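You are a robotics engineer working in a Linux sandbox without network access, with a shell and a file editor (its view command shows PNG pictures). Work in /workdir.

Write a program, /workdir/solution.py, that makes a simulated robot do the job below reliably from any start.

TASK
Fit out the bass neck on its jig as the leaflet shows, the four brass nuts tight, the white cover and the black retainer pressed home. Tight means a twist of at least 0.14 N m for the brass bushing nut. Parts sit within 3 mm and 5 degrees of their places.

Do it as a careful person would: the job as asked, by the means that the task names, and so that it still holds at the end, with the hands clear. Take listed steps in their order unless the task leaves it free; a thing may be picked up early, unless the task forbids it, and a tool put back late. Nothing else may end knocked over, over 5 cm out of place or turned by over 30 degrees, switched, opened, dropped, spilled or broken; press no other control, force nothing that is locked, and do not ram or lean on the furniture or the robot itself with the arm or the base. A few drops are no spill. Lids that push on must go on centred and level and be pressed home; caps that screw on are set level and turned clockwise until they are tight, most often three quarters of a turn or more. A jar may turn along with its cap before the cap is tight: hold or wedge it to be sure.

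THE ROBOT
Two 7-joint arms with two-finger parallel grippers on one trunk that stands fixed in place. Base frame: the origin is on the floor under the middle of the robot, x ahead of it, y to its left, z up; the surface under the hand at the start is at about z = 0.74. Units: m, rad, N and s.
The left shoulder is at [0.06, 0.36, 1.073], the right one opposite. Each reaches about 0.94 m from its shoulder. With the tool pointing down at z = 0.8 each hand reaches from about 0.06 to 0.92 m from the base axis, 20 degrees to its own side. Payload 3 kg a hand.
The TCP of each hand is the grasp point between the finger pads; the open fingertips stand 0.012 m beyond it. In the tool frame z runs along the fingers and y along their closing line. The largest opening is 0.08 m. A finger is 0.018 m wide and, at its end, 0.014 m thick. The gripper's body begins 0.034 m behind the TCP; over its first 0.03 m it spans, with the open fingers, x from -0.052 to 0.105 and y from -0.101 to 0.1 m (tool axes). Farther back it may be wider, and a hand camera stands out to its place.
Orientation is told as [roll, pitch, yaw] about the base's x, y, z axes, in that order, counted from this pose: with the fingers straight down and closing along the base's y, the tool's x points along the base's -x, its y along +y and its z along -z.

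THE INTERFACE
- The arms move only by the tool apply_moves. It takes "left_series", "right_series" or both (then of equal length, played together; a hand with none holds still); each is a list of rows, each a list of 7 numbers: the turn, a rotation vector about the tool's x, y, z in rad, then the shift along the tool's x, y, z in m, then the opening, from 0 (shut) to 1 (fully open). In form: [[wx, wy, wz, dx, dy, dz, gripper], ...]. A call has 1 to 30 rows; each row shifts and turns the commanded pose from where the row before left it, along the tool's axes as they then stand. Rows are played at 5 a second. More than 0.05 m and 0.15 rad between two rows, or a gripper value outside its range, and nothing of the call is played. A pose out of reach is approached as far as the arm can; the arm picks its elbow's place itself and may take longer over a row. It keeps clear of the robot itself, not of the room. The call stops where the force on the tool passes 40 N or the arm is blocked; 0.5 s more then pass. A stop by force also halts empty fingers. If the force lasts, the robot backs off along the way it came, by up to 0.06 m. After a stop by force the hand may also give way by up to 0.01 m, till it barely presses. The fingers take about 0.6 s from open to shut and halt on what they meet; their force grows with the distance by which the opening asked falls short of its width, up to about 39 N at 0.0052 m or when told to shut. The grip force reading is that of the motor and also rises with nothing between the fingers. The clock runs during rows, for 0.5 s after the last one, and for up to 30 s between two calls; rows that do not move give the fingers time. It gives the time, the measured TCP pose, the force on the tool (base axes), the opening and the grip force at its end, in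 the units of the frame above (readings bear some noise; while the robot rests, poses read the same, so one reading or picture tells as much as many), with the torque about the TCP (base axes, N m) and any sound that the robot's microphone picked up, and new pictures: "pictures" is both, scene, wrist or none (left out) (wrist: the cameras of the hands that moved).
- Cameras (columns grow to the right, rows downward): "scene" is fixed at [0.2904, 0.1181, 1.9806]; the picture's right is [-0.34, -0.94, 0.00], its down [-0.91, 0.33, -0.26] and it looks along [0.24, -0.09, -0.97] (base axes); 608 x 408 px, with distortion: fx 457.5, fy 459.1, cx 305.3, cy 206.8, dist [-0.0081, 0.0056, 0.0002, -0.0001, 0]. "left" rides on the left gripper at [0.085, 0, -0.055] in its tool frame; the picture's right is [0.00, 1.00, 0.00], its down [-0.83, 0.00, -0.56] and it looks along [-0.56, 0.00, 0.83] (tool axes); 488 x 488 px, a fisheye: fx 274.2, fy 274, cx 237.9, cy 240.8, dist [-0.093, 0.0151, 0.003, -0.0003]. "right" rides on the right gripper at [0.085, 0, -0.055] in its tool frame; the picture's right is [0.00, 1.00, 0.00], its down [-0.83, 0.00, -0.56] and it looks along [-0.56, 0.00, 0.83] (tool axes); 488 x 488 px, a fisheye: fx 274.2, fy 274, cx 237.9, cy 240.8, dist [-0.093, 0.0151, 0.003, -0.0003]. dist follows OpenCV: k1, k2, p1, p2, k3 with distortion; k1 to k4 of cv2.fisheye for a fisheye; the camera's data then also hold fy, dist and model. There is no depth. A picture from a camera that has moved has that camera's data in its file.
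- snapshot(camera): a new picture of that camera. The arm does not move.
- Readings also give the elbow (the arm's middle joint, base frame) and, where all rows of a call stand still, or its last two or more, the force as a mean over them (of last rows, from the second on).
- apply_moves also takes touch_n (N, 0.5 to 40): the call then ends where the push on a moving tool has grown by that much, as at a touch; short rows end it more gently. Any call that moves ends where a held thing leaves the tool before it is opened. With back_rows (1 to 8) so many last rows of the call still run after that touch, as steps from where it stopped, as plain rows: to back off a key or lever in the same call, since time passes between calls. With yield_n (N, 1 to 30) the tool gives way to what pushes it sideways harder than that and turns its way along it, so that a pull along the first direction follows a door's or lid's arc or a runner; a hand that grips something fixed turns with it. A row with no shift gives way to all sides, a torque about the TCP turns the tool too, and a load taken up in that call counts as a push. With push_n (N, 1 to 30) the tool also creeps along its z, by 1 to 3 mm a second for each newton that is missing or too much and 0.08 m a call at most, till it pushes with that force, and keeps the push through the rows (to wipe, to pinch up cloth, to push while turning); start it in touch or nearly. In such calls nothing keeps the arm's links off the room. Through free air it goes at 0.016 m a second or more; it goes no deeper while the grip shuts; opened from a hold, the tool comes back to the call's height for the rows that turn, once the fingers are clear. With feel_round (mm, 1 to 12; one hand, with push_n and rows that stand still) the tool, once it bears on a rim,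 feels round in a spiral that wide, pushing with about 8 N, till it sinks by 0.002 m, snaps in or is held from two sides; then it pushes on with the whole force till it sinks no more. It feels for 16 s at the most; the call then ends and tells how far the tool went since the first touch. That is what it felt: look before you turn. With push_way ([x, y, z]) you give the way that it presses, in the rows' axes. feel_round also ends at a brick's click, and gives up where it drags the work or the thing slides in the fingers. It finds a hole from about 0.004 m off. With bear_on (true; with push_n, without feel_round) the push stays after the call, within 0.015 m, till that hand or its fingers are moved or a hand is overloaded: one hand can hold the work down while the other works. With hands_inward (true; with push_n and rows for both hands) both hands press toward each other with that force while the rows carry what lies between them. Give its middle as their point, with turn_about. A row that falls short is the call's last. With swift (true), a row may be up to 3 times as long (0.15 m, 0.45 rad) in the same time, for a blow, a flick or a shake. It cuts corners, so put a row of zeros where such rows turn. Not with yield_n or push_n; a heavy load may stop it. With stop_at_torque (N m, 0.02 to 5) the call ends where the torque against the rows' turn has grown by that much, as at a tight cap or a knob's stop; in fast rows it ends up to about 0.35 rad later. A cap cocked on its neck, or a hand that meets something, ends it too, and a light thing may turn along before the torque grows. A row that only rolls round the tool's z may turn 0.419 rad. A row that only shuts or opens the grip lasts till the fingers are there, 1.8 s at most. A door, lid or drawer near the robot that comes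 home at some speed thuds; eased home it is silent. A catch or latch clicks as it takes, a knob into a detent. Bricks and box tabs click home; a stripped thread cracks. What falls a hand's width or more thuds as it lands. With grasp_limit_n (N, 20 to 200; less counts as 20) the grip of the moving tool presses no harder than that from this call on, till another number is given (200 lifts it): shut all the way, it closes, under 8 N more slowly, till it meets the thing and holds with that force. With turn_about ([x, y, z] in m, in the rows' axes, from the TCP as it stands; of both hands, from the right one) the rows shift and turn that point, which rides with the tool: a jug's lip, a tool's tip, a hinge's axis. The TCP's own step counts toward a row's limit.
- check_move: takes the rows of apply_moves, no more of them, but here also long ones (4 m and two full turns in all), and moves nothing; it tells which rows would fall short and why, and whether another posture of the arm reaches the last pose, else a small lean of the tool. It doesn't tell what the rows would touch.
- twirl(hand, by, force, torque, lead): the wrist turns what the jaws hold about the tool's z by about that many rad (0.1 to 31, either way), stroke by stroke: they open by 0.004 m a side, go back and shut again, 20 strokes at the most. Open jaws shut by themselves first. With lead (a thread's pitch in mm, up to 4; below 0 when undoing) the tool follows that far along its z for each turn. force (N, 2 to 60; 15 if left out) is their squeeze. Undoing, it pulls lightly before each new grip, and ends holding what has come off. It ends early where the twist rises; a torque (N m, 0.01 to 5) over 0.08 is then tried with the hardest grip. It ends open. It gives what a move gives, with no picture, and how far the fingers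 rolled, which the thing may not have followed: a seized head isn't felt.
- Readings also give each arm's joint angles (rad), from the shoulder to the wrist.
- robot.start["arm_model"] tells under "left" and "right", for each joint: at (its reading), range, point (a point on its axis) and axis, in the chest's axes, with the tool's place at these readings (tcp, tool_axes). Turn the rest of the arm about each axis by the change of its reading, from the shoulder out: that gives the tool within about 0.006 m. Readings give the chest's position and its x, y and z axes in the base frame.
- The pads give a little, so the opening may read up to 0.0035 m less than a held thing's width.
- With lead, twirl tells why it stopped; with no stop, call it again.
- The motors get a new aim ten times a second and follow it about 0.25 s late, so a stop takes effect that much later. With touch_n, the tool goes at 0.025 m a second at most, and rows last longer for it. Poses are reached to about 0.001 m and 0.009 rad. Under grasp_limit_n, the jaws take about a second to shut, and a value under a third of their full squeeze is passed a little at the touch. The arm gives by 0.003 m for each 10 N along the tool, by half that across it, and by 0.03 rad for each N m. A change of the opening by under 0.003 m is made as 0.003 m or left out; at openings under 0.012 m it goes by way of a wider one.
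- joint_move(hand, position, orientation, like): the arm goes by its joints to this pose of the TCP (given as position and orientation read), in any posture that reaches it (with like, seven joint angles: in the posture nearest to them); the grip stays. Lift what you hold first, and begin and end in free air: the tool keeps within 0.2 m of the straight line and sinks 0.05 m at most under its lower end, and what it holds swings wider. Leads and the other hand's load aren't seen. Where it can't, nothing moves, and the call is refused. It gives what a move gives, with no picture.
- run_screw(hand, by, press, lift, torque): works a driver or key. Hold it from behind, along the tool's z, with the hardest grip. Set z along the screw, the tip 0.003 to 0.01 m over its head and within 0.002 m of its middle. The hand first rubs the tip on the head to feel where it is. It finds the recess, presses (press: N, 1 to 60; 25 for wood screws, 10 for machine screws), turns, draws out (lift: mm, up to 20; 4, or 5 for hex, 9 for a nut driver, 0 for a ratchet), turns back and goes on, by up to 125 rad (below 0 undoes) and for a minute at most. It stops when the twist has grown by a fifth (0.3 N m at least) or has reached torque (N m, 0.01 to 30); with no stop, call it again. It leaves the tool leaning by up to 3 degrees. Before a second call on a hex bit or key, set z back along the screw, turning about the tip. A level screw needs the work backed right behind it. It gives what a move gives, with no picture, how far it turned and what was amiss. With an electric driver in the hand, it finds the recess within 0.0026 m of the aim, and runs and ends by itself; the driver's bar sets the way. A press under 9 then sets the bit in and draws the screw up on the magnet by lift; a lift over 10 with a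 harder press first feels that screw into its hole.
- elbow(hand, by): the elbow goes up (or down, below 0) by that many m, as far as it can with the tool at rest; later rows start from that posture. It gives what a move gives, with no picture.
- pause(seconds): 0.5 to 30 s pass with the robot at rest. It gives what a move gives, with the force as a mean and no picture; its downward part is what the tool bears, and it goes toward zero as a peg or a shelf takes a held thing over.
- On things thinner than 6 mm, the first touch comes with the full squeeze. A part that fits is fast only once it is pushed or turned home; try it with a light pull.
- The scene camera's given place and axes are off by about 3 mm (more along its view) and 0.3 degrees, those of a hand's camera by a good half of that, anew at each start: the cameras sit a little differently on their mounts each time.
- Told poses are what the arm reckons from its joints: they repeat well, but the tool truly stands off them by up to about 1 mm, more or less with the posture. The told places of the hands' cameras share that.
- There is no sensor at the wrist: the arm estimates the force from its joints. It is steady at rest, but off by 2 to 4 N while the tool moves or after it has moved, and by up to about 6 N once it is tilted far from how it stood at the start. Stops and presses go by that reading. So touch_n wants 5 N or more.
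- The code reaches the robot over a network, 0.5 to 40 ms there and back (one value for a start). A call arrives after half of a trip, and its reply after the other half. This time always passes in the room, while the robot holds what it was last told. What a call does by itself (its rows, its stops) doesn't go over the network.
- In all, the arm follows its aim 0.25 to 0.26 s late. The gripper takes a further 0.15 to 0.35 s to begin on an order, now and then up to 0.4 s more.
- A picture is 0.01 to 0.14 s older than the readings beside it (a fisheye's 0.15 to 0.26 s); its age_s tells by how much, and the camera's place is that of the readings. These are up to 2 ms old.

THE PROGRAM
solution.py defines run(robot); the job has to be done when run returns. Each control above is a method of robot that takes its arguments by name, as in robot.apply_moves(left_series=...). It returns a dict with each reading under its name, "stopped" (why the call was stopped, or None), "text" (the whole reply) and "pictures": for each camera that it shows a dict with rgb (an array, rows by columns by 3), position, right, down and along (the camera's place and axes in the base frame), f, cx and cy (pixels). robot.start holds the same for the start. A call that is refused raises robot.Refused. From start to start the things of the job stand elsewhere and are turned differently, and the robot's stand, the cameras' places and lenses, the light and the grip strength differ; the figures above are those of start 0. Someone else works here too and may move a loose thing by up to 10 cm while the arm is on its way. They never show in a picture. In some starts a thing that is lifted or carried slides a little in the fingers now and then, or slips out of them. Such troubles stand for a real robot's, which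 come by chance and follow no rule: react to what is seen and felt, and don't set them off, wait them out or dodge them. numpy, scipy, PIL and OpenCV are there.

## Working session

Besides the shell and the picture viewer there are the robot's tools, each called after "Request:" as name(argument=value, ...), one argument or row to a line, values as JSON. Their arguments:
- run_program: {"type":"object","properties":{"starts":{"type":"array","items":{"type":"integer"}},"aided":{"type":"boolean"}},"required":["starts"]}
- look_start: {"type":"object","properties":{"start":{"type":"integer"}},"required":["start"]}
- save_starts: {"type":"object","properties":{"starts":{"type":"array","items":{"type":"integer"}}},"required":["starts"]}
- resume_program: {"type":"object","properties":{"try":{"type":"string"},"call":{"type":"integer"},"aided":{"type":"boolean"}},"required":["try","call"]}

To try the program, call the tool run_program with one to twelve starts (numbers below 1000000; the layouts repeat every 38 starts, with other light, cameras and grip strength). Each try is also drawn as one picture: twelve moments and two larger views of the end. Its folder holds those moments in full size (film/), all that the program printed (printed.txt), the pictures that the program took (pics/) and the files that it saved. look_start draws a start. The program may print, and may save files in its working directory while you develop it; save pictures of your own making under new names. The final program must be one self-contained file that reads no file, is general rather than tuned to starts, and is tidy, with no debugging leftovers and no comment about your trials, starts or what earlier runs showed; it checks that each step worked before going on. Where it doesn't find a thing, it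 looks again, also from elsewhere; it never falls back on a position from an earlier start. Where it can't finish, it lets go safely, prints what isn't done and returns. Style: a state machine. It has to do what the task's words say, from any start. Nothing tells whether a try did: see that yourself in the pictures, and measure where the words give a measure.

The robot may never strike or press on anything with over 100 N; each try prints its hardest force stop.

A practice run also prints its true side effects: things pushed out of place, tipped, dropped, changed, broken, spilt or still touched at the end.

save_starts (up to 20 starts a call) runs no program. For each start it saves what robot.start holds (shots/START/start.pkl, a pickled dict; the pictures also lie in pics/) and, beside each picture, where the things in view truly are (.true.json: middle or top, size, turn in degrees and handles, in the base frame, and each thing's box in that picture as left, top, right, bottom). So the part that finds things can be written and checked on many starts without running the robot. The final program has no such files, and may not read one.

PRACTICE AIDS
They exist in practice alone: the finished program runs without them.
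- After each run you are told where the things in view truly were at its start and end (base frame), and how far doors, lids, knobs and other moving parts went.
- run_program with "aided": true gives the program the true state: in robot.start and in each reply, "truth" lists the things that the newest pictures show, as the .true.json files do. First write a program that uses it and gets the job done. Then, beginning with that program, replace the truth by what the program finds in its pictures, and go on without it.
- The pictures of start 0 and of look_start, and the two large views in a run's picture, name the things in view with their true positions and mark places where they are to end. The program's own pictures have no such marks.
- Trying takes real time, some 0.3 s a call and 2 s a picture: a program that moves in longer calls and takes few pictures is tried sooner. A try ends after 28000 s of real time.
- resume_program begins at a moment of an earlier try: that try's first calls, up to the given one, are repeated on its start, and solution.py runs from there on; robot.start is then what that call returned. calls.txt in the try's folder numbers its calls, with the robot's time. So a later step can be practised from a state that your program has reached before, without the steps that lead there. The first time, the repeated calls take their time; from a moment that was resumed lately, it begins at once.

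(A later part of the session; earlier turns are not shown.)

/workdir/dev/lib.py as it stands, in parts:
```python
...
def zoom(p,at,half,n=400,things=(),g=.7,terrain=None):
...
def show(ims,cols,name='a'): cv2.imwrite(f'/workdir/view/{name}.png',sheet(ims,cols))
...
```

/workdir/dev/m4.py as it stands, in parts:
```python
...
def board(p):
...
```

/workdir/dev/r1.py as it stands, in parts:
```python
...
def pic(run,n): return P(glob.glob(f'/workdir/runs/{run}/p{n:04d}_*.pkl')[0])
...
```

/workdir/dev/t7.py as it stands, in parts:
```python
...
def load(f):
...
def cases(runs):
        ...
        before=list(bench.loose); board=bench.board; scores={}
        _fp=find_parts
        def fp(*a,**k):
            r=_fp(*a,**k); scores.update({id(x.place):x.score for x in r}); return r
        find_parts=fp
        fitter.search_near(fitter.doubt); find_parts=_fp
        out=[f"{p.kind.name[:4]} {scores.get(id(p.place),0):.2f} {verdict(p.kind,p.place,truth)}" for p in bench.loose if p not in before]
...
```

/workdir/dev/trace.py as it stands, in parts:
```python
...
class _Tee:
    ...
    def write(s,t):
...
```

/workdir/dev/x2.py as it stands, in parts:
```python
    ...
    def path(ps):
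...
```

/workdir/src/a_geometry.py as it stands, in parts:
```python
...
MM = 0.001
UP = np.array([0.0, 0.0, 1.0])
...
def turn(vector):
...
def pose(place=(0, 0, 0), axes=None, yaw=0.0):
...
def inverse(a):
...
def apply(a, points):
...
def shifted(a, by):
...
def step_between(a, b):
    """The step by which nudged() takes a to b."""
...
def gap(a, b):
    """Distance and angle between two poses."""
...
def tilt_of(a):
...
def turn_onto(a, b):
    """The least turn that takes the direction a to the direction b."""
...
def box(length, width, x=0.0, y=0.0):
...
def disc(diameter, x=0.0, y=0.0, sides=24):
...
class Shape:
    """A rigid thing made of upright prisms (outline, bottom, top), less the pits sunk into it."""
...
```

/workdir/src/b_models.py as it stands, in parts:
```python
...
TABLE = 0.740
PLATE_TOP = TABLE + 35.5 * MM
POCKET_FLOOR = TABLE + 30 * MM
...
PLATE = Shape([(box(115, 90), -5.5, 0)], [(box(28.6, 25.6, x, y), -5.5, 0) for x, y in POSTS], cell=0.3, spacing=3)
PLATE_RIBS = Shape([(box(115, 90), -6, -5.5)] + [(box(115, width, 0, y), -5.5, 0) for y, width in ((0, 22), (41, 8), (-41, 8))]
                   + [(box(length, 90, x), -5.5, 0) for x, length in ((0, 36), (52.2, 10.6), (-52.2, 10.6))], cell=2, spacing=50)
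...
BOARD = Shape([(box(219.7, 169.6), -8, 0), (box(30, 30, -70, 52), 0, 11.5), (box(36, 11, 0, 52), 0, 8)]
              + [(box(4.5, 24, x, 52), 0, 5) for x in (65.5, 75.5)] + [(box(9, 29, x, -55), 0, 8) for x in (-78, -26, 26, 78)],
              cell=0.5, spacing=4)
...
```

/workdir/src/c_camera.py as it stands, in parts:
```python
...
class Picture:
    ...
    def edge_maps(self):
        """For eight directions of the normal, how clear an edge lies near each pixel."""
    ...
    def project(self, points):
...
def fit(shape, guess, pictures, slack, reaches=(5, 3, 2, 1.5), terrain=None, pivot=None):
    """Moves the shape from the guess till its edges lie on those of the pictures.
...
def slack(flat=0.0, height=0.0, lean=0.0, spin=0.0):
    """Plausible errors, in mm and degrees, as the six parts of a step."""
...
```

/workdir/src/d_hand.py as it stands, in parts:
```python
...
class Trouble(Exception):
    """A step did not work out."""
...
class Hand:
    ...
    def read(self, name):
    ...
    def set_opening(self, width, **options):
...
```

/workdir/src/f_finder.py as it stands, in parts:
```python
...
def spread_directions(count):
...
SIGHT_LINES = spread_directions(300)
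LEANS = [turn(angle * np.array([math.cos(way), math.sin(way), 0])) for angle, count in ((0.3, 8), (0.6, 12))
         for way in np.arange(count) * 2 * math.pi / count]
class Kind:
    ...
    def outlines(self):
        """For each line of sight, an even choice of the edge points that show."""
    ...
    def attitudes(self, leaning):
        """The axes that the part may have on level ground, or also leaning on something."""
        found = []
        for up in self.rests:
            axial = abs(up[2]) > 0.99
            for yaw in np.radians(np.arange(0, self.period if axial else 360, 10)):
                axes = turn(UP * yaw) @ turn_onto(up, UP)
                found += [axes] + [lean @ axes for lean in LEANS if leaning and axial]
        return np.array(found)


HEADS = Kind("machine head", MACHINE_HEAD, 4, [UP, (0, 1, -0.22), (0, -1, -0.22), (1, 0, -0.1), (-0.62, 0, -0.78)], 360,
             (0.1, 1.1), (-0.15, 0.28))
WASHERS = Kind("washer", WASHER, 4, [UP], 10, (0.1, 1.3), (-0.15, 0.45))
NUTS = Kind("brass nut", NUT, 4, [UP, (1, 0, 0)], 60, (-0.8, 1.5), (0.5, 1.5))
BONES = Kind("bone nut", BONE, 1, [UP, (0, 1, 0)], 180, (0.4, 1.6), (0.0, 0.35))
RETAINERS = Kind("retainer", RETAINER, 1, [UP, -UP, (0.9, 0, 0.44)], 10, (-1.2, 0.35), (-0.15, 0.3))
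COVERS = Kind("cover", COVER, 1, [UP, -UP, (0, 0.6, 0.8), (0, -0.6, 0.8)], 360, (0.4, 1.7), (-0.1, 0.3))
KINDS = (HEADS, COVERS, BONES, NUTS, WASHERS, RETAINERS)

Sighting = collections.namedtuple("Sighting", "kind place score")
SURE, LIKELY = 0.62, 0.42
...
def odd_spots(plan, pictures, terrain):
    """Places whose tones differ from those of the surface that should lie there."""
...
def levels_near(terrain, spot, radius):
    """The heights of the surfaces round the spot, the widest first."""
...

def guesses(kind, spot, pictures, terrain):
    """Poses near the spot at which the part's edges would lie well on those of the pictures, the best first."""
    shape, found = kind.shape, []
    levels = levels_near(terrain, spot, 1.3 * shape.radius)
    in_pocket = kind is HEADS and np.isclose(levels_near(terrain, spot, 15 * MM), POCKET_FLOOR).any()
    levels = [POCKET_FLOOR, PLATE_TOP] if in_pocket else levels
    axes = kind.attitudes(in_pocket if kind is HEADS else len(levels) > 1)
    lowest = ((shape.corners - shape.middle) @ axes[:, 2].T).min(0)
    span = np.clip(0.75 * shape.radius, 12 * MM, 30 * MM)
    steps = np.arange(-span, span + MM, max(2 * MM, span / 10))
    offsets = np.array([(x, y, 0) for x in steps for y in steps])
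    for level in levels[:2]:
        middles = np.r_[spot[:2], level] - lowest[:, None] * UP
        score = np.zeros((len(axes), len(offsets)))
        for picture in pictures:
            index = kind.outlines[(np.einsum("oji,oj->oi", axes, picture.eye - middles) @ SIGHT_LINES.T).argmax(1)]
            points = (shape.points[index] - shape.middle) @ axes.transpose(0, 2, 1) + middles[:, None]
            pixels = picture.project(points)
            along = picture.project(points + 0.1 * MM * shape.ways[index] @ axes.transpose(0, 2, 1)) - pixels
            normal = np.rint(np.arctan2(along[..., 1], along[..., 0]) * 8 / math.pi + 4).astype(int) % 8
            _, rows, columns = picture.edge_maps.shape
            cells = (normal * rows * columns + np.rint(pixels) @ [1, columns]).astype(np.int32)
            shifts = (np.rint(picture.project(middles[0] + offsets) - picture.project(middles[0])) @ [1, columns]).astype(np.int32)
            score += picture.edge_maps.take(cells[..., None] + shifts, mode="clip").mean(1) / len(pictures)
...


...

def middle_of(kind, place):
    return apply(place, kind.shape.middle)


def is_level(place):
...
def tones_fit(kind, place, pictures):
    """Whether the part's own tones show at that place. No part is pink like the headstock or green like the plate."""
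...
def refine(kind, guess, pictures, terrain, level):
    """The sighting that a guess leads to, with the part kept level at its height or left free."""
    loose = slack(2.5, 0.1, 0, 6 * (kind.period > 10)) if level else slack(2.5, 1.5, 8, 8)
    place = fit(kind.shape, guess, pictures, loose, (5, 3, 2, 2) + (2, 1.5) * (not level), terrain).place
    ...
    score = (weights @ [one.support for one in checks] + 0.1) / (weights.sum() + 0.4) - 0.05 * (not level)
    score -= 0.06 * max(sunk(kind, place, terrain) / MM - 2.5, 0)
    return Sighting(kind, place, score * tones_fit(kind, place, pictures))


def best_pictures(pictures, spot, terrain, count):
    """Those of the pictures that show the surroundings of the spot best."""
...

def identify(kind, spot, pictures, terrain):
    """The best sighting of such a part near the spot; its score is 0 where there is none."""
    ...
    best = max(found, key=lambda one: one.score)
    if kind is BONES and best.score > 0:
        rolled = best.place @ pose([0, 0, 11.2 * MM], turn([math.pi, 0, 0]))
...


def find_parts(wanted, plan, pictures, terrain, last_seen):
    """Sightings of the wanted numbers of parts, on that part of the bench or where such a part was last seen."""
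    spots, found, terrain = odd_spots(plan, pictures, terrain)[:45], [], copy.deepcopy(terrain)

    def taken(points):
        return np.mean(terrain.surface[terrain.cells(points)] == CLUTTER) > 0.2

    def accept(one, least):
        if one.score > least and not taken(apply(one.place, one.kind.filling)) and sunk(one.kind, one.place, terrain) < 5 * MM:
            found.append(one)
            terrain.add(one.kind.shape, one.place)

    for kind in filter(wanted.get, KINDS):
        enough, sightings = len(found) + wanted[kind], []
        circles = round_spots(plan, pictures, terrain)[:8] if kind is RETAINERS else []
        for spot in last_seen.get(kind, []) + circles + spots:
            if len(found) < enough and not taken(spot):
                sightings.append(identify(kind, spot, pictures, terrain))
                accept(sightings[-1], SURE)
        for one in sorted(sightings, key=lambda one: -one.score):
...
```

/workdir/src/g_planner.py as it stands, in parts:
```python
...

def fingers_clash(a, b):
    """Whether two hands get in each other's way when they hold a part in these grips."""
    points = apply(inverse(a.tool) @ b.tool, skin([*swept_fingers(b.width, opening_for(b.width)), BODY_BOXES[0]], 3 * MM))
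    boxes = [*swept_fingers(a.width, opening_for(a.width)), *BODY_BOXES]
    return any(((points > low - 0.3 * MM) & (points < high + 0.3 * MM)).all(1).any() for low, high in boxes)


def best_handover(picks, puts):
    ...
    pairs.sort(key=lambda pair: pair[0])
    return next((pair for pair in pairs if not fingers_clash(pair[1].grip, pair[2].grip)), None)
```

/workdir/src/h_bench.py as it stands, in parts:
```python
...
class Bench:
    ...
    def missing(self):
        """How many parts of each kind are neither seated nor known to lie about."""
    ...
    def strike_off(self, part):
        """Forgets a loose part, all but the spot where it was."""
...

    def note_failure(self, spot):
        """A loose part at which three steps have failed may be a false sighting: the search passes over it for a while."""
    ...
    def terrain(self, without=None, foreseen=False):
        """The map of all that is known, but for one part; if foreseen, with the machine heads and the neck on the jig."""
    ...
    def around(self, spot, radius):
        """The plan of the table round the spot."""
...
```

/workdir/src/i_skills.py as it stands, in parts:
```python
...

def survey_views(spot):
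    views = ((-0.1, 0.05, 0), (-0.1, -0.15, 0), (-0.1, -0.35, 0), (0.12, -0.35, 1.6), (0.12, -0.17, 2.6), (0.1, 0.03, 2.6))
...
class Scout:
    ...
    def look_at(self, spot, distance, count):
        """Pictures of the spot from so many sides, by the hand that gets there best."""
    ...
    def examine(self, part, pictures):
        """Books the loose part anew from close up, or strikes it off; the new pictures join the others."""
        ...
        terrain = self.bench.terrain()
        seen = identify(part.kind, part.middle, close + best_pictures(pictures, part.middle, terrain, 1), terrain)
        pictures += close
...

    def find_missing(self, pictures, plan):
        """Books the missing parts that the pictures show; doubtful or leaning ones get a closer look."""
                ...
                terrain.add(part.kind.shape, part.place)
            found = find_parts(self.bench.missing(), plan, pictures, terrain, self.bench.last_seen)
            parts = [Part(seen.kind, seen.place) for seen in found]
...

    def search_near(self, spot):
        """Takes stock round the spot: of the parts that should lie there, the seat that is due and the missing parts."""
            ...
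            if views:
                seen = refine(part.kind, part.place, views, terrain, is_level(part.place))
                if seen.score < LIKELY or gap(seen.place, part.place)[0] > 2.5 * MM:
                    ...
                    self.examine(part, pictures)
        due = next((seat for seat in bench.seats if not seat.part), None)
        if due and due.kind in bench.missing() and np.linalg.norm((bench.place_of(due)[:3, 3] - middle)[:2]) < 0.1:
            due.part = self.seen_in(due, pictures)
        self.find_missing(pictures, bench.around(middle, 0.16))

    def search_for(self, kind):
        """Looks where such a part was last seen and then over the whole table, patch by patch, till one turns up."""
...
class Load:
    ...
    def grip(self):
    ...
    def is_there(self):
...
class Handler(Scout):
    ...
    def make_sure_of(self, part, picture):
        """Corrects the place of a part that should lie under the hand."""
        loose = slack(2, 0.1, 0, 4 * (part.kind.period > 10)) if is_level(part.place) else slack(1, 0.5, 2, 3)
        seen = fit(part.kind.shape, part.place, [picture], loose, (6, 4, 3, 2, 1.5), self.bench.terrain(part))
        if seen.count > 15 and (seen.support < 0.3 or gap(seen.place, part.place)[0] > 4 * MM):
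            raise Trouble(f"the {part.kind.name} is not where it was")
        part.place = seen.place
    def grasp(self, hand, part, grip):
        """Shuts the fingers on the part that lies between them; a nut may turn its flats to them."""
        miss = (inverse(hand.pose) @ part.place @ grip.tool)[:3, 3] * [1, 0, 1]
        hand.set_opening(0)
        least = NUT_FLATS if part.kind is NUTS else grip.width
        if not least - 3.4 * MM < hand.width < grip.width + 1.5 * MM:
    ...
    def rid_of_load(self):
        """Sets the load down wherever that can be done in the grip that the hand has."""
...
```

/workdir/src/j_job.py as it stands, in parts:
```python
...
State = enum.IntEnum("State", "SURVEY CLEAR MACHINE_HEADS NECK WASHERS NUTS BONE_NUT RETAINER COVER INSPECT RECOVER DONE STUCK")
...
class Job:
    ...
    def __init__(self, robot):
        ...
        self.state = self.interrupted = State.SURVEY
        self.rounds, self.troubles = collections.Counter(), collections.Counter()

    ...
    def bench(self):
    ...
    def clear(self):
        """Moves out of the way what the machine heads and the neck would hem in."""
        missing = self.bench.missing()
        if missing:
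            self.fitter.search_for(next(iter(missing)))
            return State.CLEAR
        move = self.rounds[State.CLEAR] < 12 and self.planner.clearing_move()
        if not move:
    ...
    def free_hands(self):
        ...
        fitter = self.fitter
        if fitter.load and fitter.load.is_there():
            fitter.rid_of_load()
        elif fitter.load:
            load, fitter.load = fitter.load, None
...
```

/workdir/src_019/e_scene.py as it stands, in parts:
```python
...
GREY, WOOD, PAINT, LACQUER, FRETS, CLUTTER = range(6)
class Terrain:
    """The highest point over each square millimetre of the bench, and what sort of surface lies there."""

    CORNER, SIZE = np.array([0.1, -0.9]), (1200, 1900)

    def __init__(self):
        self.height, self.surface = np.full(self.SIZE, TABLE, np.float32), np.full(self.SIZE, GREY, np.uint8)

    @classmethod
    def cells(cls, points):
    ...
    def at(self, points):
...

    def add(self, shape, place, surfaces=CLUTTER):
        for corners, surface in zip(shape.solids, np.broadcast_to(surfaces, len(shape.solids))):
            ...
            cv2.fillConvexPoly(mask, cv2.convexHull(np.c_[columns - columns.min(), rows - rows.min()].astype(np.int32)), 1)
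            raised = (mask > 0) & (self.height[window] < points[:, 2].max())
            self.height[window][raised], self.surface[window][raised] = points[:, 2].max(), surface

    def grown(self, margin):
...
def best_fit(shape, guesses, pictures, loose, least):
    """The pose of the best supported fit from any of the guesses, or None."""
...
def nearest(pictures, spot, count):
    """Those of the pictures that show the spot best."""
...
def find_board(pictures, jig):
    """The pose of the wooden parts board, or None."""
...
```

```bash
cd /workdir && cp -r src /tmp/src_before_anyhow && python3 - <<'EOF'
import re
p='src/f_finder.py'; s=open(p).read()
s=s.replace('''                found += [axes] + [lean @ axes for lean in LEANS if leaning and axial]
        return np.array(found)
''','''                found += [axes] + [lean @ axes for lean in LEANS if leaning and axial]
        return np.array(found)

    @functools.cached_property
    def any_attitudes(self):
        """An even choice of all the axes that the part can have."""
        tilts = np.radians(range(0, 181, 10))
        ups = spread_directions(100) if self.period > 10 else np.c_[np.sin(tilts), 0 * tilts, np.cos(tilts)]
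        return np.array([turn(UP * yaw) @ turn_onto(up, UP) for up in ups for yaw in np.radians(range(0, 360, 15))])

    def rests_level(self, place):
        """Whether the part's pose is one that it may have on level ground."""
        return bool(np.abs(np.abs(self.rests[:, 2]) - abs(place[2, 2])).min() < 1e-4)
''')
s=s.replace("(1, 0, -0.1), (-0.62","(1, 0, -0.19), (-0.62").replace("(0.9, 0, 0.44)","(0.89, 0, 0.455)").replace("(0, 0.6, 0.8), (0, -0.6, 0.8)","(0, 0.6, 1), (0, -0.6, 1)")
a=s.index("def guesses("); b=s.index("def middle_of(")
s=s[:a]+'''def slid(kind, middles, axes, span, pictures):
    """Slides the part sideways, in each attitude, to where its edges lie best on those of the pictures: scores, middles."""
    shape, steps = kind.shape, np.arange(-span, span + MM, max(2 * MM, span / 10))
    offsets = np.array([(x, y, 0) for x in steps for y in steps])
    score, amid = np.zeros((len(axes), len(offsets))), np.median(middles, 0)
    for picture in pictures:
        index = kind.outlines[(np.einsum("oji,oj->oi", axes, picture.eye - middles) @ SIGHT_LINES.T).argmax(1)]
        points = (shape.points[index] - shape.middle) @ axes.transpose(0, 2, 1) + middles[:, None]
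        pixels = picture.project(points)
        along = picture.project(points + 0.1 * MM * shape.ways[index] @ axes.transpose(0, 2, 1)) - pixels
        normal = np.rint(np.arctan2(along[..., 1], along[..., 0]) * 8 / math.pi + 4).astype(int) % 8
        _, rows, columns = picture.edge_maps.shape
        cells = (normal * rows * columns + np.rint(pixels) @ [1, columns]).astype(np.int32)
        shifts = (np.rint(picture.project(amid + offsets) - picture.project(amid)) @ [1, columns]).astype(np.int32)
        for column in cells.T:
            score += picture.edge_maps.take(column[:, None] + shifts, mode="clip")
    return score.max(1) / (len(pictures) * kind.outlines.shape[1]), middles + offsets[score.argmax(1)]


def guesses(kind, spot, pictures, terrain, anyhow):
    """Poses near the spot at which the part's edges would lie well on those of the pictures, the best first.

    With anyhow the part may have any attitude, and the best of a coarse choice are varied to find better ones.
    """
    shape, found, chance = kind.shape, [], np.random.default_rng(0)
    levels = levels_near(terrain, spot, 1.3 * shape.radius)
    in_pocket = kind is HEADS and np.isclose(levels_near(terrain, spot, 15 * MM), POCKET_FLOOR).any()
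    levels = [POCKET_FLOOR, PLATE_TOP] if in_pocket else levels
    for level in levels[:2]:
        axes = kind.any_attitudes if anyhow else kind.attitudes(in_pocket if kind is HEADS else len(levels) > 1)
        middles = np.r_[spot[:2], level] - ((shape.corners - shape.middle) @ axes[:, 2].T).min(0)[:, None] * UP
        scores, middles = slid(kind, middles, axes, np.clip(0.75 * shape.radius, 12 * MM, 30 * MM), pictures)
        for spread, count in ((0.12, 80), (0.06, 30)) if anyhow else ():
            best = np.repeat(np.argsort(-scores)[:count], 25)
            axes = turn(chance.normal(0, spread, (len(best), 3))) @ axes[best]
            scores, middles = slid(kind, middles[best] + chance.normal(0, 20 * MM * spread, (len(best), 1)) * UP, axes, 4 * MM, pictures)
        found += zip(scores, middles, axes)
    found.sort(key=lambda one: -one[0])
    return [pose(middle - one @ shape.middle, one) for score, middle, one in found[:300] if score > max(0.18, 0.75 * found[0][0])]


def floors_round(points, terrain, margin):
    return np.array([terrain.at(points + [x, y, 0]) for x in (-margin, margin) for y in (-margin, margin)])


def sunk(kind, place, terrain):
    """How deep the part would reach into what lies under it."""
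    points = apply(place, kind.shape.points)
    return (floors_round(points, terrain, 2.5 * MM).min(0) - points[:, 2]).max()


def overhang(kind, place, terrain):
    """How far the part's weight would lie beyond the points at which it touches what lies under it."""
    points = apply(place, kind.shape.points)
    touching = points[points[:, 2] < floors_round(points, terrain, 1.5 * MM).max(0) + 2.5 * MM]
    return ((touching - apply(place, kind.filling).mean(0))[:, :2] @ disc(2, sides=12).T).min(0, initial=1).max()


'''+s[b:]
s=s.replace('''    """The sighting that a guess leads to, with the part kept level at its height or left free."""
    loose = slack(2.5, 0.1, 0, 6 * (kind.period > 10)) if level else slack(2.5, 1.5, 8, 8)''','''    """The sighting that a guess leads to, with the part kept on level ground at its height or left free."""
    loose = slack(2.5, 0.1, 0, 6) if level else slack(2.5, 1.5, 8, 8)''')
s=s.replace('''    score -= 0.06 * max(sunk(kind, place, terrain) / MM - 2.5, 0)
''','''    score -= 0.06 * max(sunk(kind, place, terrain) / MM - 2.5, 0) + 0.04 * np.clip(overhang(kind, place, terrain) / MM - 1, 0, 3)
''')
a=s.index("def identify("); b=s.index("    if kind is BONES and best.score")
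s=s[:a]+'''def identify(kind, spot, pictures, terrain, thorough):
    """The best sighting of such a part near the spot; its score is 0 where there is none. If thorough, in any attitude."""
    views, found = best_pictures(pictures, spot, terrain, 4), [Sighting(kind, None, 0.0)]
    for anyhow in (False, True)[:bool(views) + (views and thorough or 0)]:
        tried = {True: [], False: []}
        for guess in guesses(kind, spot, views, terrain, anyhow) if max(one.score for one in found) < SURE else []:
            resting, uneven = kind.rests_level(guess), len(levels_near(terrain, middle_of(kind, guess), kind.shape.radius)) > 1
            for level in [True] * resting + [False] * (uneven or not resting):
                if len(tried[level]) < 3 - level and all(gap(guess, other)[1] > 0.4 for other in tried[level]):
                    if sunk(kind, guess, terrain) < 5 * MM:
                        tried[level].append(guess)
                        found += [refine(kind, guess, views, terrain, level)] if tones_fit(kind, guess, views) else []
    best = max(found, key=lambda one: one.score)
'''+s[b:]
s=s.replace('''def find_parts(wanted, plan, pictures, terrain, last_seen):
    """Sightings of the wanted numbers of parts, on that part of the bench or where such a part was last seen."""''','''def find_parts(wanted, plan, pictures, terrain, last_seen, thorough):
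    """Sightings of the wanted numbers of parts, on that part of the bench or where such a part was last seen.

    At so many of the oddest spots as thorough tells, parts are looked for in any attitude.
    """''')
s=s.replace('''        for spot in last_seen.get(kind, []) + circles + spots:
            if len(found) < enough and not taken(spot):
                sightings.append(identify(kind, spot, pictures, terrain))
''','''        for spot, closely in [(spot, False) for spot in last_seen.get(kind, []) + circles + spots] + [(spot, True) for spot in spots[:thorough]]:
            if len(found) < enough and not taken(spot):
                sightings.append(identify(kind, spot, pictures, terrain, closely))
''')
open(p,'w').write(s)
p='src/i_skills.py'; s=open(p).read()
s=s.replace("close + best_pictures(pictures, part.middle, terrain, 1), terrain)","close + best_pictures(pictures, part.middle, terrain, 1), terrain, True)")
s=s.replace("def find_missing(self, pictures, plan):","def find_missing(self, pictures, plan, thorough=0):").replace("terrain, self.bench.last_seen)","terrain, self.bench.last_seen, thorough)")
s=s.replace("self.find_missing(pictures, bench.around(middle, 0.16))","self.find_missing(pictures, bench.around(middle, 0.16), 5)")
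s=s.replace("seen = refine(part.kind, part.place, views, terrain, is_level(part.place))","seen = refine(part.kind, part.place, views, terrain, part.kind.rests_level(part.place))")
open(p,'w').write(s)
p='dev/t7.py'; s=open(p).read()
s=s.replace("_fp=find_parts\n","import lib; _fp=lib.find_parts\n").replace("        find_parts=fp\n","        lib.find_parts=fp\n").replace("; find_parts=_fp","; lib.find_parts=_fp")
open(p,'w').write(s)
EOF
cd dev; cat > t7.sh <<'EOF'
(python3 t7.py 022_start33,022_start18,021_start24 > /tmp/a.txt 2>&1 &  python3 t7.py 022_start15,022_start31 > /tmp/b.txt 2>&1; wait; cat /tmp/a.txt /tmp/b.txt | sed "s/board \[0.0, 0.0, 0.0\]//; s/missing {}//; s/start//; s/tilt //g; s/'//g" | cut -c1-200)
EOF
bash t7.sh
```

```text
33 62 1s [bras 0.68 d1.0 0/0]  
33 80 5s [bras 0.57 d0.9 0/0]  
33 103 16s [mach 0.52 d0.9 109/108]  
33 121 11s [mach 0.56 d1.0 0/0, mach 0.52 d1.1 108/108]  
33 174 18s [mach 0.52 d0.5 13/13, mach 0.48 d0.9 109/108]  
33 289 12s [mach 0.50 d1.7 107/108]  
18 91 19s [mach 0.55 d1.1 0/0]  
18 128 20s [mach 0.55 d1.2 0/0]  
18 229 1s [wash 0.68 d0.9 0/0]  
18 253 0s []  
18 329 4s [bras 0.62 d1.0 1/175]  
18 357 7s [bras 0.57 d0.3 0/0]  
18 465 1s [bone 0.63 d0.9 0/0]  
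18 530 6s [reta 0.47 d0.9 63/63]  
18 653 15s [cove 0.61 d1.4 180/180]  
18 678 0s []  
24 91 18s [mach 0.60 d0.8 0/0]  
24 127 12s [mach 0.55 d1.0 105/106]  
24 180 14s [] missing {mach: 1} 
24 211 14s [] missing {mach: 1} 
24 371 13s [mach 0.49 d0.6 102/103]  
15 65 23s [mach 0.55 d0.6 102/103, wash 0.62 d1.0 21/23]  
15 91 25s [mach 0.60 d0.8 0/0, wash 0.59 d0.4 0/0]  
15 274 8s [cove 0.73 d0.8 31/31, wash 0.64 d0.9 0/0, wash 0.60 d0.9 27/27, wash 0.59 d0.9 24/25, wash 0.44 PHANTOM]  
15 310 5s [wash 0.57 BAD d1.8 18/0] missing {wash: 1} 
15 334 4s [wash 0.50 PHANTOM, wash 0.44 BAD d4.8 38/0]  
15 371 5s [] missing {wash: 2} 
15 400 3s [wash 0.73 d1.4 0/0] missing {wash: 2} 
15 502 3s [wash 0.44 PHANTOM, KEPT cove BAD d1.6 0/31] missing {wash: 2} 
15 563 4s [wash 0.45 PHANTOM, KEPT cove BAD d1.6 0/31] missing {wash: 2} 
15 644 1s [bras 0.74 d1.1 0/0]  
15 668 1s [bras 0.74 d0.6 0/180]  
15 774 1s [bone 0.69 d0.7 90/90, KEPT cove BAD d1.6 0/31]  
15 1052 4s [reta 0.59 d1.2 180/180]  
15 1186 0s []  
15 1216 1s [cove 0.70 d1.3 180/180]  
31 66 13s [mach 0.50 d1.1 8/8] missing {mach: 1} 
31 135 13s [mach 0.57 d0.9 0/0] missing {wash: 1} 
31 199 14s [mach 0.50 d0.5 101/101, wash 0.56 d1.5 21/20] missing {bras: 1} 
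31 303 10s [mach 0.44 d0.8 100/101]  
31 422 1s [wash 0.72 d0.6 0/0]  
31 446 1s [wash 0.64 d0.8 6/5]  
31 545 1s [bras 0.69 d0.5 0/0]  
31 569 1s [bras 0.69 d0.7 0/0]  
31 672 1s [bone 0.72 d0.8 0/0]  
31 721 6s [reta 0.57 d0.9 180/180]  
31 789 2s [cove 0.70 d0.4 180/180]  
```

```bash
cd /workdir/dev && cat > t8.py <<'EOF'
from t7 import *
for run,n,fitter,V in cases(sys.argv[1].split(',')):
    b=fitter.bench; views=nearest(V,b.board[:3,3],3)
    if not views: print(run[9:],n,'-'); continue
    f=fit(BOARD,b.board,views,slack(6,0,0,3),(10,8,6,4,3,2,1.5)); f0=fit(BOARD,b.board,views,slack(.1,0,0,.1),(1.5,))
    print(run[9:],n,len(views),round(np.linalg.norm((fitter.doubt-b.board[:3,3])[:2])*1e3),f'{f0.support:.2f} {f.support:.2f}',f.count,(step_between(b.board,f.place)[[0,1,5]]*[1e3,1e3,57.3]).round(1).tolist())
EOF
python3 t8.py 022_start33,022_start18,021_start24,022_start15,022_start31 | paste - - | column -t -s$'\t'
python3 - <<'EOF'
from t7 import *
for run,ns,k in (('021_start24',(180,211),'ma'),('022_start31',(135,),'he'),('022_start31',(199,),'br')):
  for r,n,fitter,V in cases([run]):
    if n in ns: print(run,n,fitter.doubt.round(3),{tuple(t['centre'])+(t['tilt'],) for v in V for t in v.truth if t['name'][:2]==k},[os.path.basename(v.name) for v in V])
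EOF
```

```text
021_start24 180 [ 0.691 -0.01   0.77 ] {(0.655, -0.325, 0.754, 106), (0.668, 0.055, 0.797, 0), (0.762, -0.01, 0.797, 0), (0.762, 0.055, 0.797, 0)} ['p0183_right.pkl', 'p0185_right.pkl', 'p0187_right.pkl']
021_start24 211 [ 0.691 -0.01   0.77 ] {(0.655, -0.325, 0.754, 106), (0.668, 0.055, 0.797, 0), (0.762, -0.01, 0.797, 0), (0.762, 0.055, 0.797, 0)} ['p0214_right.pkl', 'p0216_right.pkl', 'p0218_right.pkl']
022_start31 135 [ 0.693 -0.158  0.818] {(0.681, -0.188, 0.754, 30), (0.675, -0.231, 0.757, 0), (0.675, -0.283, 0.757, 0), (0.675, -0.127, 0.757, 0)} ['p0138_right.pkl', 'p0140_right.pkl', 'p0142_right.pkl']
022_start31 199 [ 0.528 -0.103  0.749] {(0.727, -0.319, 0.75, 41), (0.521, -0.054, 0.744, 0), (0.881, -0.24, 0.744, 0), (0.611, -0.174, 0.744, 0)} ['p0202_left.pkl', 'p0204_left.pkl', 'p0206_left.pkl']bash: column: command not found
```

```bash
cd /workdir/dev && python3 t8.py 022_start33,022_start18,021_start24,022_start15,022_start31 | paste - - -
```

```text
33 62 2 236 0.70 0.70 853 [0.2, -0.1, 0.0]	33 80 1 305 0.56 0.67 444 [-2.4, 0.2, -0.0]	33 103 2 207 0.59 0.61 1060 [0.5, -0.8, 0.1]
33 121 3 200 0.59 0.66 1176 [0.1, -1.2, -0.2]	33 174 2 224 0.63 0.68 824 [0.7, -0.6, 0.2]	33 289 3 283 0.59 0.65 1256 [-1.2, 0.3, -0.3]
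18 91 2 207 0.58 0.60 771 [-0.6, 0.4, -0.1]	18 128 2 231 0.63 0.65 765 [-0.3, 0.4, -0.1]	18 229 3 96 0.51 0.52 1501 [-0.6, -0.0, -0.1]
18 253 1 210 0.66 0.69 518 [0.2, 0.4, -0.2]	18 329 2 209 0.59 0.58 982 [-0.2, 0.1, -0.1]	18 357 3 130 0.53 0.54 1371 [-0.6, 0.3, -0.1]
18 465 -	18 530 1 245 0.68 0.71 423 [-0.0, 0.7, -0.1]	18 653 2 267 0.55 0.59 717 [-0.8, 0.0, 0.1]
18 678 2 255 0.53 0.58 698 [-1.1, -0.2, 0.0]	24 91 3 134 0.67 0.67 1525 [0.0, 0.1, 0.0]	24 127 3 158 0.67 0.67 1455 [-0.1, -0.0, -0.0]
24 180 3 199 0.65 0.66 1240 [0.0, -0.4, 0.1]	24 211 3 199 0.70 0.71 1231 [0.1, -0.2, 0.1]	24 371 3 192 0.72 0.73 1163 [-0.2, 0.0, 0.1]
15 65 2 190 0.53 0.73 631 [-0.1, -1.8, 0.8]	15 91 2 197 0.48 0.76 625 [0.1, -3.8, 0.8]	15 274 3 61 0.31 0.31 1510 [-0.1, -0.3, -0.1]
15 310 3 179 0.33 0.33 1335 [-0.5, -0.8, -0.3]	15 334 3 90 0.32 0.33 1458 [1.0, 0.0, -0.3]	15 371 3 90 0.18 0.18 1353 [1.9, -0.4, 0.1]
15 400 3 195 0.34 0.34 1277 [0.4, -0.1, -0.0]	15 502 3 97 0.31 0.31 1379 [0.9, 2.3, 0.6]	15 563 3 97 0.31 0.31 1382 [1.0, 2.1, 0.1]
15 644 2 190 0.34 0.34 657 [-0.7, 0.6, -0.7]	15 668 2 195 0.34 0.34 1022 [-1.1, 0.1, -0.8]	15 774 3 124 0.32 0.34 1485 [0.4, 0.5, -0.8]
15 1052 3 236 0.20 0.22 1094 [-4.2, -0.5, -2.1]	15 1186 3 84 0.30 0.31 1386 [-0.0, -0.3, 2.0]	15 1216 -
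31 66 2 180 0.70 0.71 779 [-0.1, 0.1, -0.1]	31 135 3 60 0.61 0.61 1497 [0.0, -0.0, 0.0]	31 199 2 226 0.69 0.70 735 [0.1, -0.6, -0.0]
31 303 2 226 0.62 0.63 884 [0.4, -0.3, -0.1]	31 422 2 166 0.67 0.68 877 [0.4, -0.1, 0.0]	31 446 3 194 0.70 0.70 1252 [-0.2, -0.1, -0.0]
31 545 3 139 0.66 0.67 1350 [-0.0, -0.1, -0.0]	31 569 3 209 0.70 0.70 1176 [0.1, 0.2, -0.0]	31 672 1 341 0.46 0.55 495 [-1.4, 2.7, -0.2]
31 721 3 138 0.67 0.67 1307 [0.1, 0.2, 0.1]	31 789 3 67 0.63 0.64 1403 [0.0, 0.3, 0.0]	
```

```bash
cd /workdir && python3 - <<'EOF'
p='src/i_skills.py'; s=open(p).read()
a=s.index("    def search_near(self, spot):"); b=s.index("        due = next((seat for seat in bench.seats")
s=s[:a]+'''    def follow_board(self, pictures):
        """Finds the parts board anew if the pictures show it. If it has been shifted, the parts on it have gone along."""
        bench, middle = self.bench, self.bench.board[:3, 3]
        views = [picture for picture in nearest(pictures, middle, 3) if np.linalg.norm(picture.eye - middle) < 0.38]
        if len(views) > 1:
            place = best_fit(BOARD, [bench.board], views, slack(6, 0, 0, 3), 0.45)
            place = find_board(pictures + self.look_at(middle, 0.25, 3), bench.jig) if place is None else place
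            if place is not None and np.abs(apply(place, BOARD.corners) - apply(bench.board, BOARD.corners)).max() > 2 * MM:
                bench.shift_board(place)

    def search_near(self, spot):
        """Takes stock round the spot: of the parts that should lie there, the seat that is due and the missing parts."""
        bench, middle = self.bench, np.r_[np.maximum(spot[:2], self.bench.corner + 60 * MM), TABLE + 20 * MM]
        pictures = self.look_at(middle, 0.22, 3)
        self.follow_board(pictures)
        for part in [part for part in bench.loose if np.abs(part.middle - middle)[:2].max() < 0.15]:
            terrain = bench.terrain(part)
            views = best_pictures(pictures, part.middle, terrain, 3)
            if views:
                seen, *rivals = (refine(part.kind, guess, views, terrain, part.kind.rests_level(part.place))
                                 for guess in [part.place] + beside(part.place))
                if seen.score < max(LIKELY, *(rival.score - 0.06 for rival in rivals)) or gap(seen.place, part.place)[0] > 2.5 * MM:
                    bench.strike_off(part)
                elif np.linalg.norm((part.middle - spot)[:2]) < 5 * MM:
                    self.examine(part, pictures)
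'''+s[b:]
s=s.replace('''def survey_views(spot):''','''def beside(place):
    """The pose, shifted a little to each of six sides."""
    return [shifted(place, np.r_[offset, 0] * MM) for offset in disc(9, sides=6)]


def survey_views(spot):''')
a=s.index("        loose = slack(2, 0.1, 0, 4 * (part.kind.period > 10))"); b=s.index("            raise Trouble(f\"the {part.kind.name} is not where it was\")")
s=s[:a]+'''        loose, terrain = slack(2, 0.1, 0, 4) if part.kind.rests_level(part.place) else slack(1, 0.5, 2, 3), self.bench.terrain(part)
        seen, *rivals = (fit(part.kind.shape, guess, [picture], loose, (6, 4, 3, 2, 1.5), terrain)
                         for guess in [part.place] + beside(part.place))
        least = max([0.3] + [rival.support - 0.08 for rival in rivals if rival.count > 0.8 * seen.count and gap(rival.place, seen.place)[0] > MM])
        if seen.count > 15 and (seen.support < least or gap(seen.place, part.place)[0] > 4 * MM):
'''+s[b:]
open(p,'w').write(s)
p='src/h_bench.py'; s=open(p).read()
s=s.replace('''    def note_failure(self, spot):''','''    def shift_board(self, place):
        """Books a new place for the board and for the parts on it."""
        for part in self.loose:
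            if (np.abs(apply(inverse(self.board), part.middle)) <= BOARD.corners.max(0))[:2].all():
                part.place = place @ inverse(self.board) @ part.place
        self.board = place

    def note_failure(self, spot):''')
open(p,'w').write(s)
EOF
cd dev; python3 t7.py 022_start15 65,91,274,310,334,371,400,502,563,774 | sed "s/missing {}//; s/start//; s/tilt //g; s/'//g" | cut -c1-250
```

```text
15 65 25s [mach 0.55 d0.6 102/103, wash 0.62 d1.0 20/23]  board [-0.1, -1.8, 0.8]
15 91 23s [mach 0.61 d0.8 0/0, wash 0.63 d0.4 0/0]  board [0.1, -3.8, 0.8]
15 274 4s [cove 0.71 d1.7 26/31, wash 0.65 d0.9 0/0, wash 0.72 d0.9 26/25, wash 0.69 d0.9 26/27, wash 0.43 PHANTOM]  board [3.5, 16.0, 15.9]
15 310 18s [cove 0.74 d1.3 31/31, wash 0.68 d0.7 0/0, wash 0.57 BAD d1.8 18/0] missing {wash: 1} board [3.5, 16.0, 16.0]
15 334 6s [cove 0.76 d1.5 31/31, wash 0.75 d1.0 25/25, wash 0.66 d1.0 0/0] missing {wash: 2} board [3.4, 16.2, 16.0]
15 371 5s [cove 0.75 d1.6 31/31, wash 0.65 d0.9 0/0, wash 0.74 d0.8 27/25, wash 0.45 PHANTOM, wash 0.44 PHANTOM]  board [3.7, 15.9, 15.9]
15 400 5s [wash 0.73 d1.4 0/0, wash 0.49 PHANTOM] missing {wash: 1} board [3.7, 16.1, 15.9]
15 502 5s [cove 0.73 d1.2 31/31, wash 0.65 d1.0 0/0, wash 0.58 d2.0 96/90] missing {wash: 1} board [-7.9, 13.8, 13.0]
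15 563 5s [cove 0.77 d1.4 31/31, wash 0.66 d1.2 0/0, wash 0.53 BAD d1.7 78/90] missing {wash: 1} board [-7.7, 13.9, 13.0]
15 774 3s [cove 0.78 d1.4 31/31, bone 0.69 d0.7 90/90]  board [-7.5, 13.8, 13.0]
```

```bash
cd /workdir/dev && cat > t9.py <<'EOF'
from t7 import *
import lib
run,N,kind,at=sys.argv[1],int(sys.argv[2]),globals()[sys.argv[3]],np.array(eval(sys.argv[4]))*MM
for r,n,fitter,V in cases([run]):
    if n!=N: continue
    fitter.look_at=lambda *a:V; fitter.follow_board(V); b=fitter.bench
    for p in list(b.loose):
        if np.linalg.norm(p.middle-at)<.015: b.loose.remove(p)
    if len(sys.argv)>5: V=[pic(run,int(k)) for k in sys.argv[5:]]
    terrain=b.terrain(); _r=lib.refine
    def rf(kind,guess,pictures,terrain,level):
        s=_r(kind,guess,pictures,terrain,level); print(level,len(pictures),f'{math.degrees(tilt_of(guess)):.0f}->{math.degrees(tilt_of(s.place)):.0f}',(middle_of(kind,s.place)*1e3).round(1),f'{s.score:.2f} sunk {sunk(kind,s.place,terrain)*1e3:.1f} over {overhang(kind,s.place,terrain)*1e3:.1f}'); return s
    lib.refine=rf
    s=identify(kind,at,V,terrain,True)
    print([ (x*1e3).round().tolist() for x in odd_spots(b.around(fitter.doubt,.16),V,terrain)[:14]])
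    show([zoom(v,at,.03,300) for v in V]+[zoom(v,at,.03,300,[(kind.shape,s.place)],terrain=terrain) for v in V],len(V))
EOF
python3 t9.py 022_start15 310 WASHERS 617,-16,741; cp ../view/a.png ../view/b.png; python3 t9.py 022_start15 334 WASHERS 572,-136,759; python3 -c "
import cv2,numpy as np
cv2.imwrite('/workdir/view/a.png',np.hstack([cv2.resize(cv2.imread(f'/workdir/view/{n}.png'),None,fx=.75,fy=.75) for n in 'ba']))"
```

```text
False 3 17->15 [617.  -17.2 744.4] 0.50 sunk -0.7 over -8.6
False 3 17->5 [617.6 -16.1 740.8] -2.64 sunk 57.8 over -10.5
False 3 17->2 [617.6 -16.1 740.7] -2.67 sunk 58.4 over -10.5
False 3 21->4 [617.6 -16.1 740.3] -2.75 sunk 59.8 over -10.5
[[644.0, -13.0], [616.0, -10.0], [569.0, -88.0], [565.0, 53.0], [641.0, 164.0], [562.0, 127.0], [568.0, 5.0], [665.0, 34.0], [590.0, 167.0], [683.0, 86.0], [584.0, -8.0], [665.0, 50.0], [551.0, 26.0], [551.0, 91.0]]
False 3 91->96 [ 574.5 -133.4  760. ] 0.50 sunk -0.8 over -1.0
False 3 87->84 [ 574.7 -133.4  760.6] 0.49 sunk -1.4 over -0.9
False 3 91->97 [ 574.3 -133.2  758.2] 0.54 sunk 1.0 over -1.1
[[706.0, -154.0], [578.0, -227.0], [652.0, -254.0], [569.0, -88.0], [614.0, -8.0], [661.0, 7.0], [485.0, -16.0], [643.0, -10.0], [568.0, 5.0], [575.0, -137.0], [659.0, 40.0], [667.0, 62.0], [547.0, 26.0], [695.0, -23.0]]
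```

View /workdir/view/a.png

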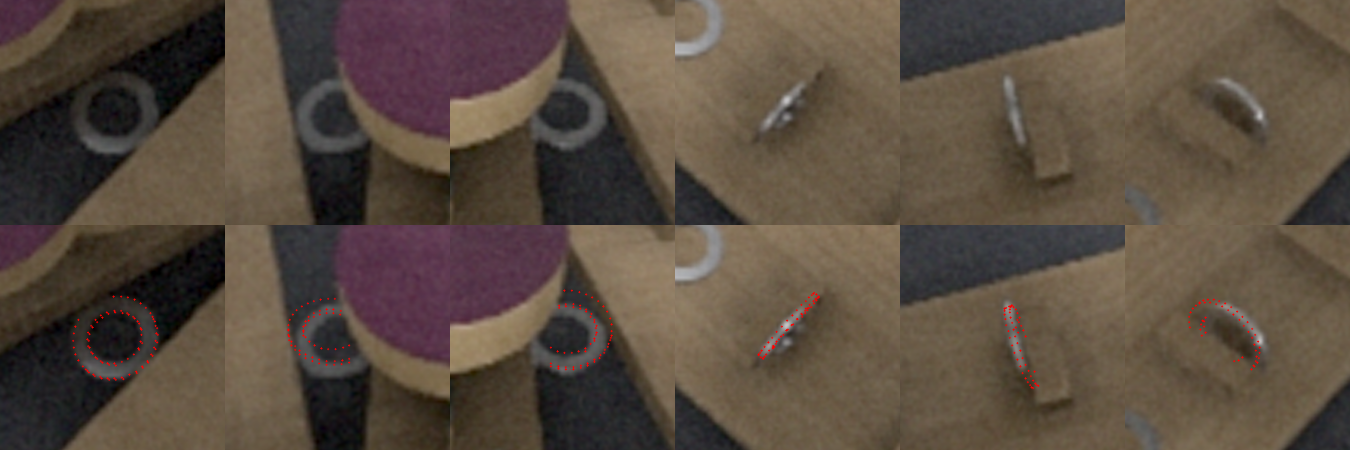

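```bash
cd /workdir && python3 - <<'EOF'
p='src/e_scene.py'; s=open(p).read()
s=s.replace('''    """The highest point over each square millimetre of the bench, and what sort of surface lies there."""
''','''    """The highest point over each square millimetre of the bench, and what sort of surface lies there.

    Where things jut out over others, floor and roof tell from where to where the space below them is free.
    """
''')
s=s.replace('''np.full(self.SIZE, GREY, np.uint8)
''','''np.full(self.SIZE, GREY, np.uint8)
        self.floor, self.roof = self.height.copy(), np.zeros(self.SIZE, np.float32)
''')
s=s.replace('''    def add(self, shape, place, surfaces=CLUTTER):''','''    def is_roofed(self, points):
        return points[..., 2] < self.roof[self.cells(points)]

    def under(self, points):
        """The height of what lies under each of the points, or of what it is sunk in."""
        return np.where(self.is_roofed(points), self.floor[self.cells(points)], self.at(points))

    def add(self, shape, place, surfaces=CLUTTER):''')
s=s.replace('''            raised = (mask > 0) & (self.height[window] < points[:, 2].max())
            self.height[window][raised], self.surface[window][raised] = points[:, 2].max(), surface
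''','''            bottom, top, floor, roof = points[:, 2].min(), points[:, 2].max(), self.floor[window], self.roof[window]
            standing, raised = (mask > 0) & (bottom < floor + 4 * MM), (mask > 0) & (self.height[window] < top)
            floor[standing] = np.maximum(floor[standing], top)
            roof[(mask > 0) & ~standing & ((roof == 0) | (roof > bottom))] = bottom
            self.height[window][raised], self.surface[window][raised] = top, surface
''')
open(p,'w').write(s)
p='src/b_models.py'; s=open(p).read()
s=s.replace("PLATE_RIBS = Shape([(box(115, 90), -6, -5.5)]","PLATE_RIBS = Shape([(box(115, 90), -18, -5.5)]")
open(p,'w').write(s)
p='src/f_finder.py'; s=open(p).read()
s=s.replace("np.array([terrain.at(points + [x, y, 0]) for x in (-margin","np.array([terrain.under(points + [x, y, 0]) for x in (-margin")
s=s.replace('''    def taken(points):
        return np.mean(terrain.surface[terrain.cells(points)] == CLUTTER) > 0.2

    def accept(one, least):
        if one.score > least and not taken(apply(one.place, one.kind.filling)) and sunk(one.kind, one.place, terrain) < 5 * MM:
            found.append(one)
            terrain.add(one.kind.shape, one.place)
''','''    def taken(points):
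        return terrain.surface[terrain.cells(points)] == CLUTTER

    def accept(one, least):
        if one.score > least and sunk(one.kind, one.place, terrain) < 5 * MM:
            points = apply(one.place, one.kind.filling)
            if np.mean(taken(points) & ~terrain.is_roofed(points)) < 0.2:
                found.append(one)
                terrain.add(one.kind.shape, one.place)
''')
open(p,'w').write(s)
p='src/i_skills.py'; s=open(p).read()
s=s.replace('''        """Shuts the fingers on the part that lies between them; a nut may turn its flats to them."""
        miss = (inverse(hand.pose) @ part.place @ grip.tool)[:3, 3] * [1, 0, 1]
        hand.set_opening(0)
''','''        """Shuts the fingers on the part that lies between them, but not as far as the block on which a washer lies.

        Fingers that rub on the bench may be stopped on their way. A nut may turn its flats to them.
        """
        miss = (inverse(hand.pose) @ part.place @ grip.tool)[:3, 3] * [1, 0, 1]
        for _ in range(3):
            if hand.set_opening(grip.width - 7 * MM if part.kind is WASHERS else 0):
                break
''')
open(p,'w').write(s)
p='src/j_job.py'; s=open(p).read()
s=s.replace('''        if fitter.load and fitter.load.is_there():
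            fitter.rid_of_load()
''','''        if fitter.load and not fitter.load.is_there():
            fitter.load.hand.set_opening(0)
        if fitter.load and fitter.load.hand.width > 0.3 * MM:
            fitter.rid_of_load()
''')
s=s.replace('''        missing = self.bench.missing()
        if missing:
            self.fitter.search_for(next(iter(missing)))
            return State.CLEAR
''','''        for lack in self.bench.missing().items():
            if lack not in self.sought:
                self.sought.add(lack)
                self.fitter.search_for(lack[0])
                return State.CLEAR
''').replace('''        """Moves out of the way what the machine heads and the neck would hem in."""''','''        """Looks once for each part that is missing, and moves away what the machine heads and the neck would hem in."""''')
s=s.replace("self.rounds, self.troubles = collections.Counter(), collections.Counter()","self.rounds, self.troubles, self.sought = collections.Counter(), collections.Counter(), set()")
open(p,'w').write(s)
p='src/g_planner.py'; s=open(p).read()
s=s.replace('''def fingers_clash(a, b):
    """Whether two hands get in each other's way when they hold a part in these grips."""''','''def fingers_clash(a, b, margin):
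    """Whether two hands come within the margin (mm) of each other when they hold a part in these grips."""''')
s=s.replace("((points > low - 0.3 * MM) & (points < high + 0.3 * MM))","((points > low - margin * MM) & (points < high + margin * MM))")
s=s.replace('''    return next((pair for pair in pairs if not fingers_clash(pair[1].grip, pair[2].grip)), None)''','''    found = (next(((cost + toll, a, b) for cost, a, b in pairs if not fingers_clash(a.grip, b.grip, margin)), None)
             for margin, toll in ((1.5, 0), (0.3, 1)))
    return min(filter(None, found), key=lambda pair: pair[0], default=None)''')
open(p,'w').write(s)
EOF
cd dev; bash t7.sh
```

```text
33 62 2s [bras 0.68 d1.0 0/0]  
33 80 6s [bras 0.57 d0.9 0/0]  
33 103 17s [mach 0.52 d0.9 109/108]  
33 121 12s [mach 0.56 d1.0 0/0, mach 0.52 d1.1 108/108]  
33 174 19s [mach 0.52 d0.5 13/13, mach 0.48 d0.9 109/108]  
33 289 14s [mach 0.50 d1.7 107/108]  
18 91 21s [mach 0.55 d1.1 0/0]  
18 128 22s [mach 0.55 d1.2 0/0]  
18 229 2s [wash 0.68 d0.9 0/0]  
18 253 1s []  
18 329 5s [bras 0.62 d1.0 1/175]  
18 357 7s [bras 0.57 d0.3 0/0]  
18 465 1s [bone 0.63 d0.9 0/0]  
18 530 7s [reta 0.47 d0.9 63/63]  
18 653 17s [cove 0.61 d1.4 180/180]  
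18 678 0s []  
24 91 18s [mach 0.60 d0.8 0/0]  
24 127 13s [mach 0.55 d1.0 105/106]  
24 180 15s [] missing {mach: 1} 
24 211 16s [] missing {mach: 1} 
24 371 14s [mach 0.49 d0.6 102/103]  
15 65 24s [mach 0.55 d0.6 102/103, wash 0.62 d1.0 20/23]  board [-0.1, -1.8, 0.8]
15 91 22s [mach 0.61 d0.8 0/0, wash 0.63 d0.4 0/0]  board [0.1, -3.8, 0.8]
15 274 4s [cove 0.71 d1.7 26/31, wash 0.65 d0.9 0/0, wash 0.72 d0.9 26/25, wash 0.69 d0.9 26/27, wash 0.43 PHANTOM]  board [3.5, 16.0, 15.9]
15 310 18s [cove 0.74 d1.3 31/31, wash 0.68 d0.7 0/0, wash 0.73 d0.6 0/0, wash 0.42 PHANTOM]  board [3.5, 16.0, 16.0]
15 334 6s [cove 0.76 d1.5 31/31, wash 0.74 d0.7 0/0, wash 0.75 d1.0 25/25, wash 0.66 d1.0 0/0] missing {wash: 1} board [3.4, 16.2, 16.0]
15 371 5s [cove 0.75 d1.6 31/31, wash 0.65 d0.9 0/0, wash 0.74 d0.8 27/25, wash 0.74 d1.0 0/0, wash 0.45 PHANTOM]  board [3.7, 15.9, 15.9]
15 400 5s [wash 0.73 d1.4 0/0, wash 0.50 PHANTOM, wash 0.49 PHANTOM]  board [3.7, 16.1, 15.9]
15 502 4s [cove 0.73 d1.2 31/31, wash 0.65 d1.0 0/0, wash 0.58 d2.0 96/90] missing {wash: 1} board [-7.9, 13.8, 13.0]
15 563 5s [cove 0.77 d1.4 31/31, wash 0.66 d1.2 0/0, wash 0.53 BAD d1.7 78/90] missing {wash: 1} board [-7.7, 13.9, 13.0]
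15 644 2s [bras 0.74 d1.1 0/0]  board [-7.1, 13.7, 13.0]
15 668 2s [bras 0.74 d0.6 0/180]  board [-7.0, 13.7, 13.0]
15 774 3s [cove 0.78 d1.4 31/31, bone 0.69 d0.7 90/90]  board [-7.5, 13.8, 13.0]
15 1052 5s [reta 0.59 d1.2 180/180]  board [-6.3, 13.9, 12.9]
15 1186 3s [cove 0.69 d0.6 0/0]  board [6.4, 5.5, 12.7]
15 1216 1s [cove 0.70 d1.3 180/180]  
31 66 14s [mach 0.50 d1.1 8/8] missing {mach: 1} 
31 135 15s [mach 0.57 d0.9 0/0, wash 0.52 d0.9 30/30]  
31 199 16s [mach 0.50 d0.5 101/101, wash 0.56 d1.5 21/20] missing {bras: 1} 
31 303 11s [mach 0.44 d0.8 100/101]  
31 422 1s [wash 0.72 d0.6 0/0]  
31 446 1s [wash 0.64 d0.8 6/5]  
31 545 1s [bras 0.69 d0.5 0/0]  
31 569 1s [bras 0.69 d0.7 0/0]  
31 672 1s [bone 0.72 d0.8 0/0]  
31 721 6s [reta 0.57 d0.9 180/180]  
31 789 2s [cove 0.70 d0.4 180/180]  
```

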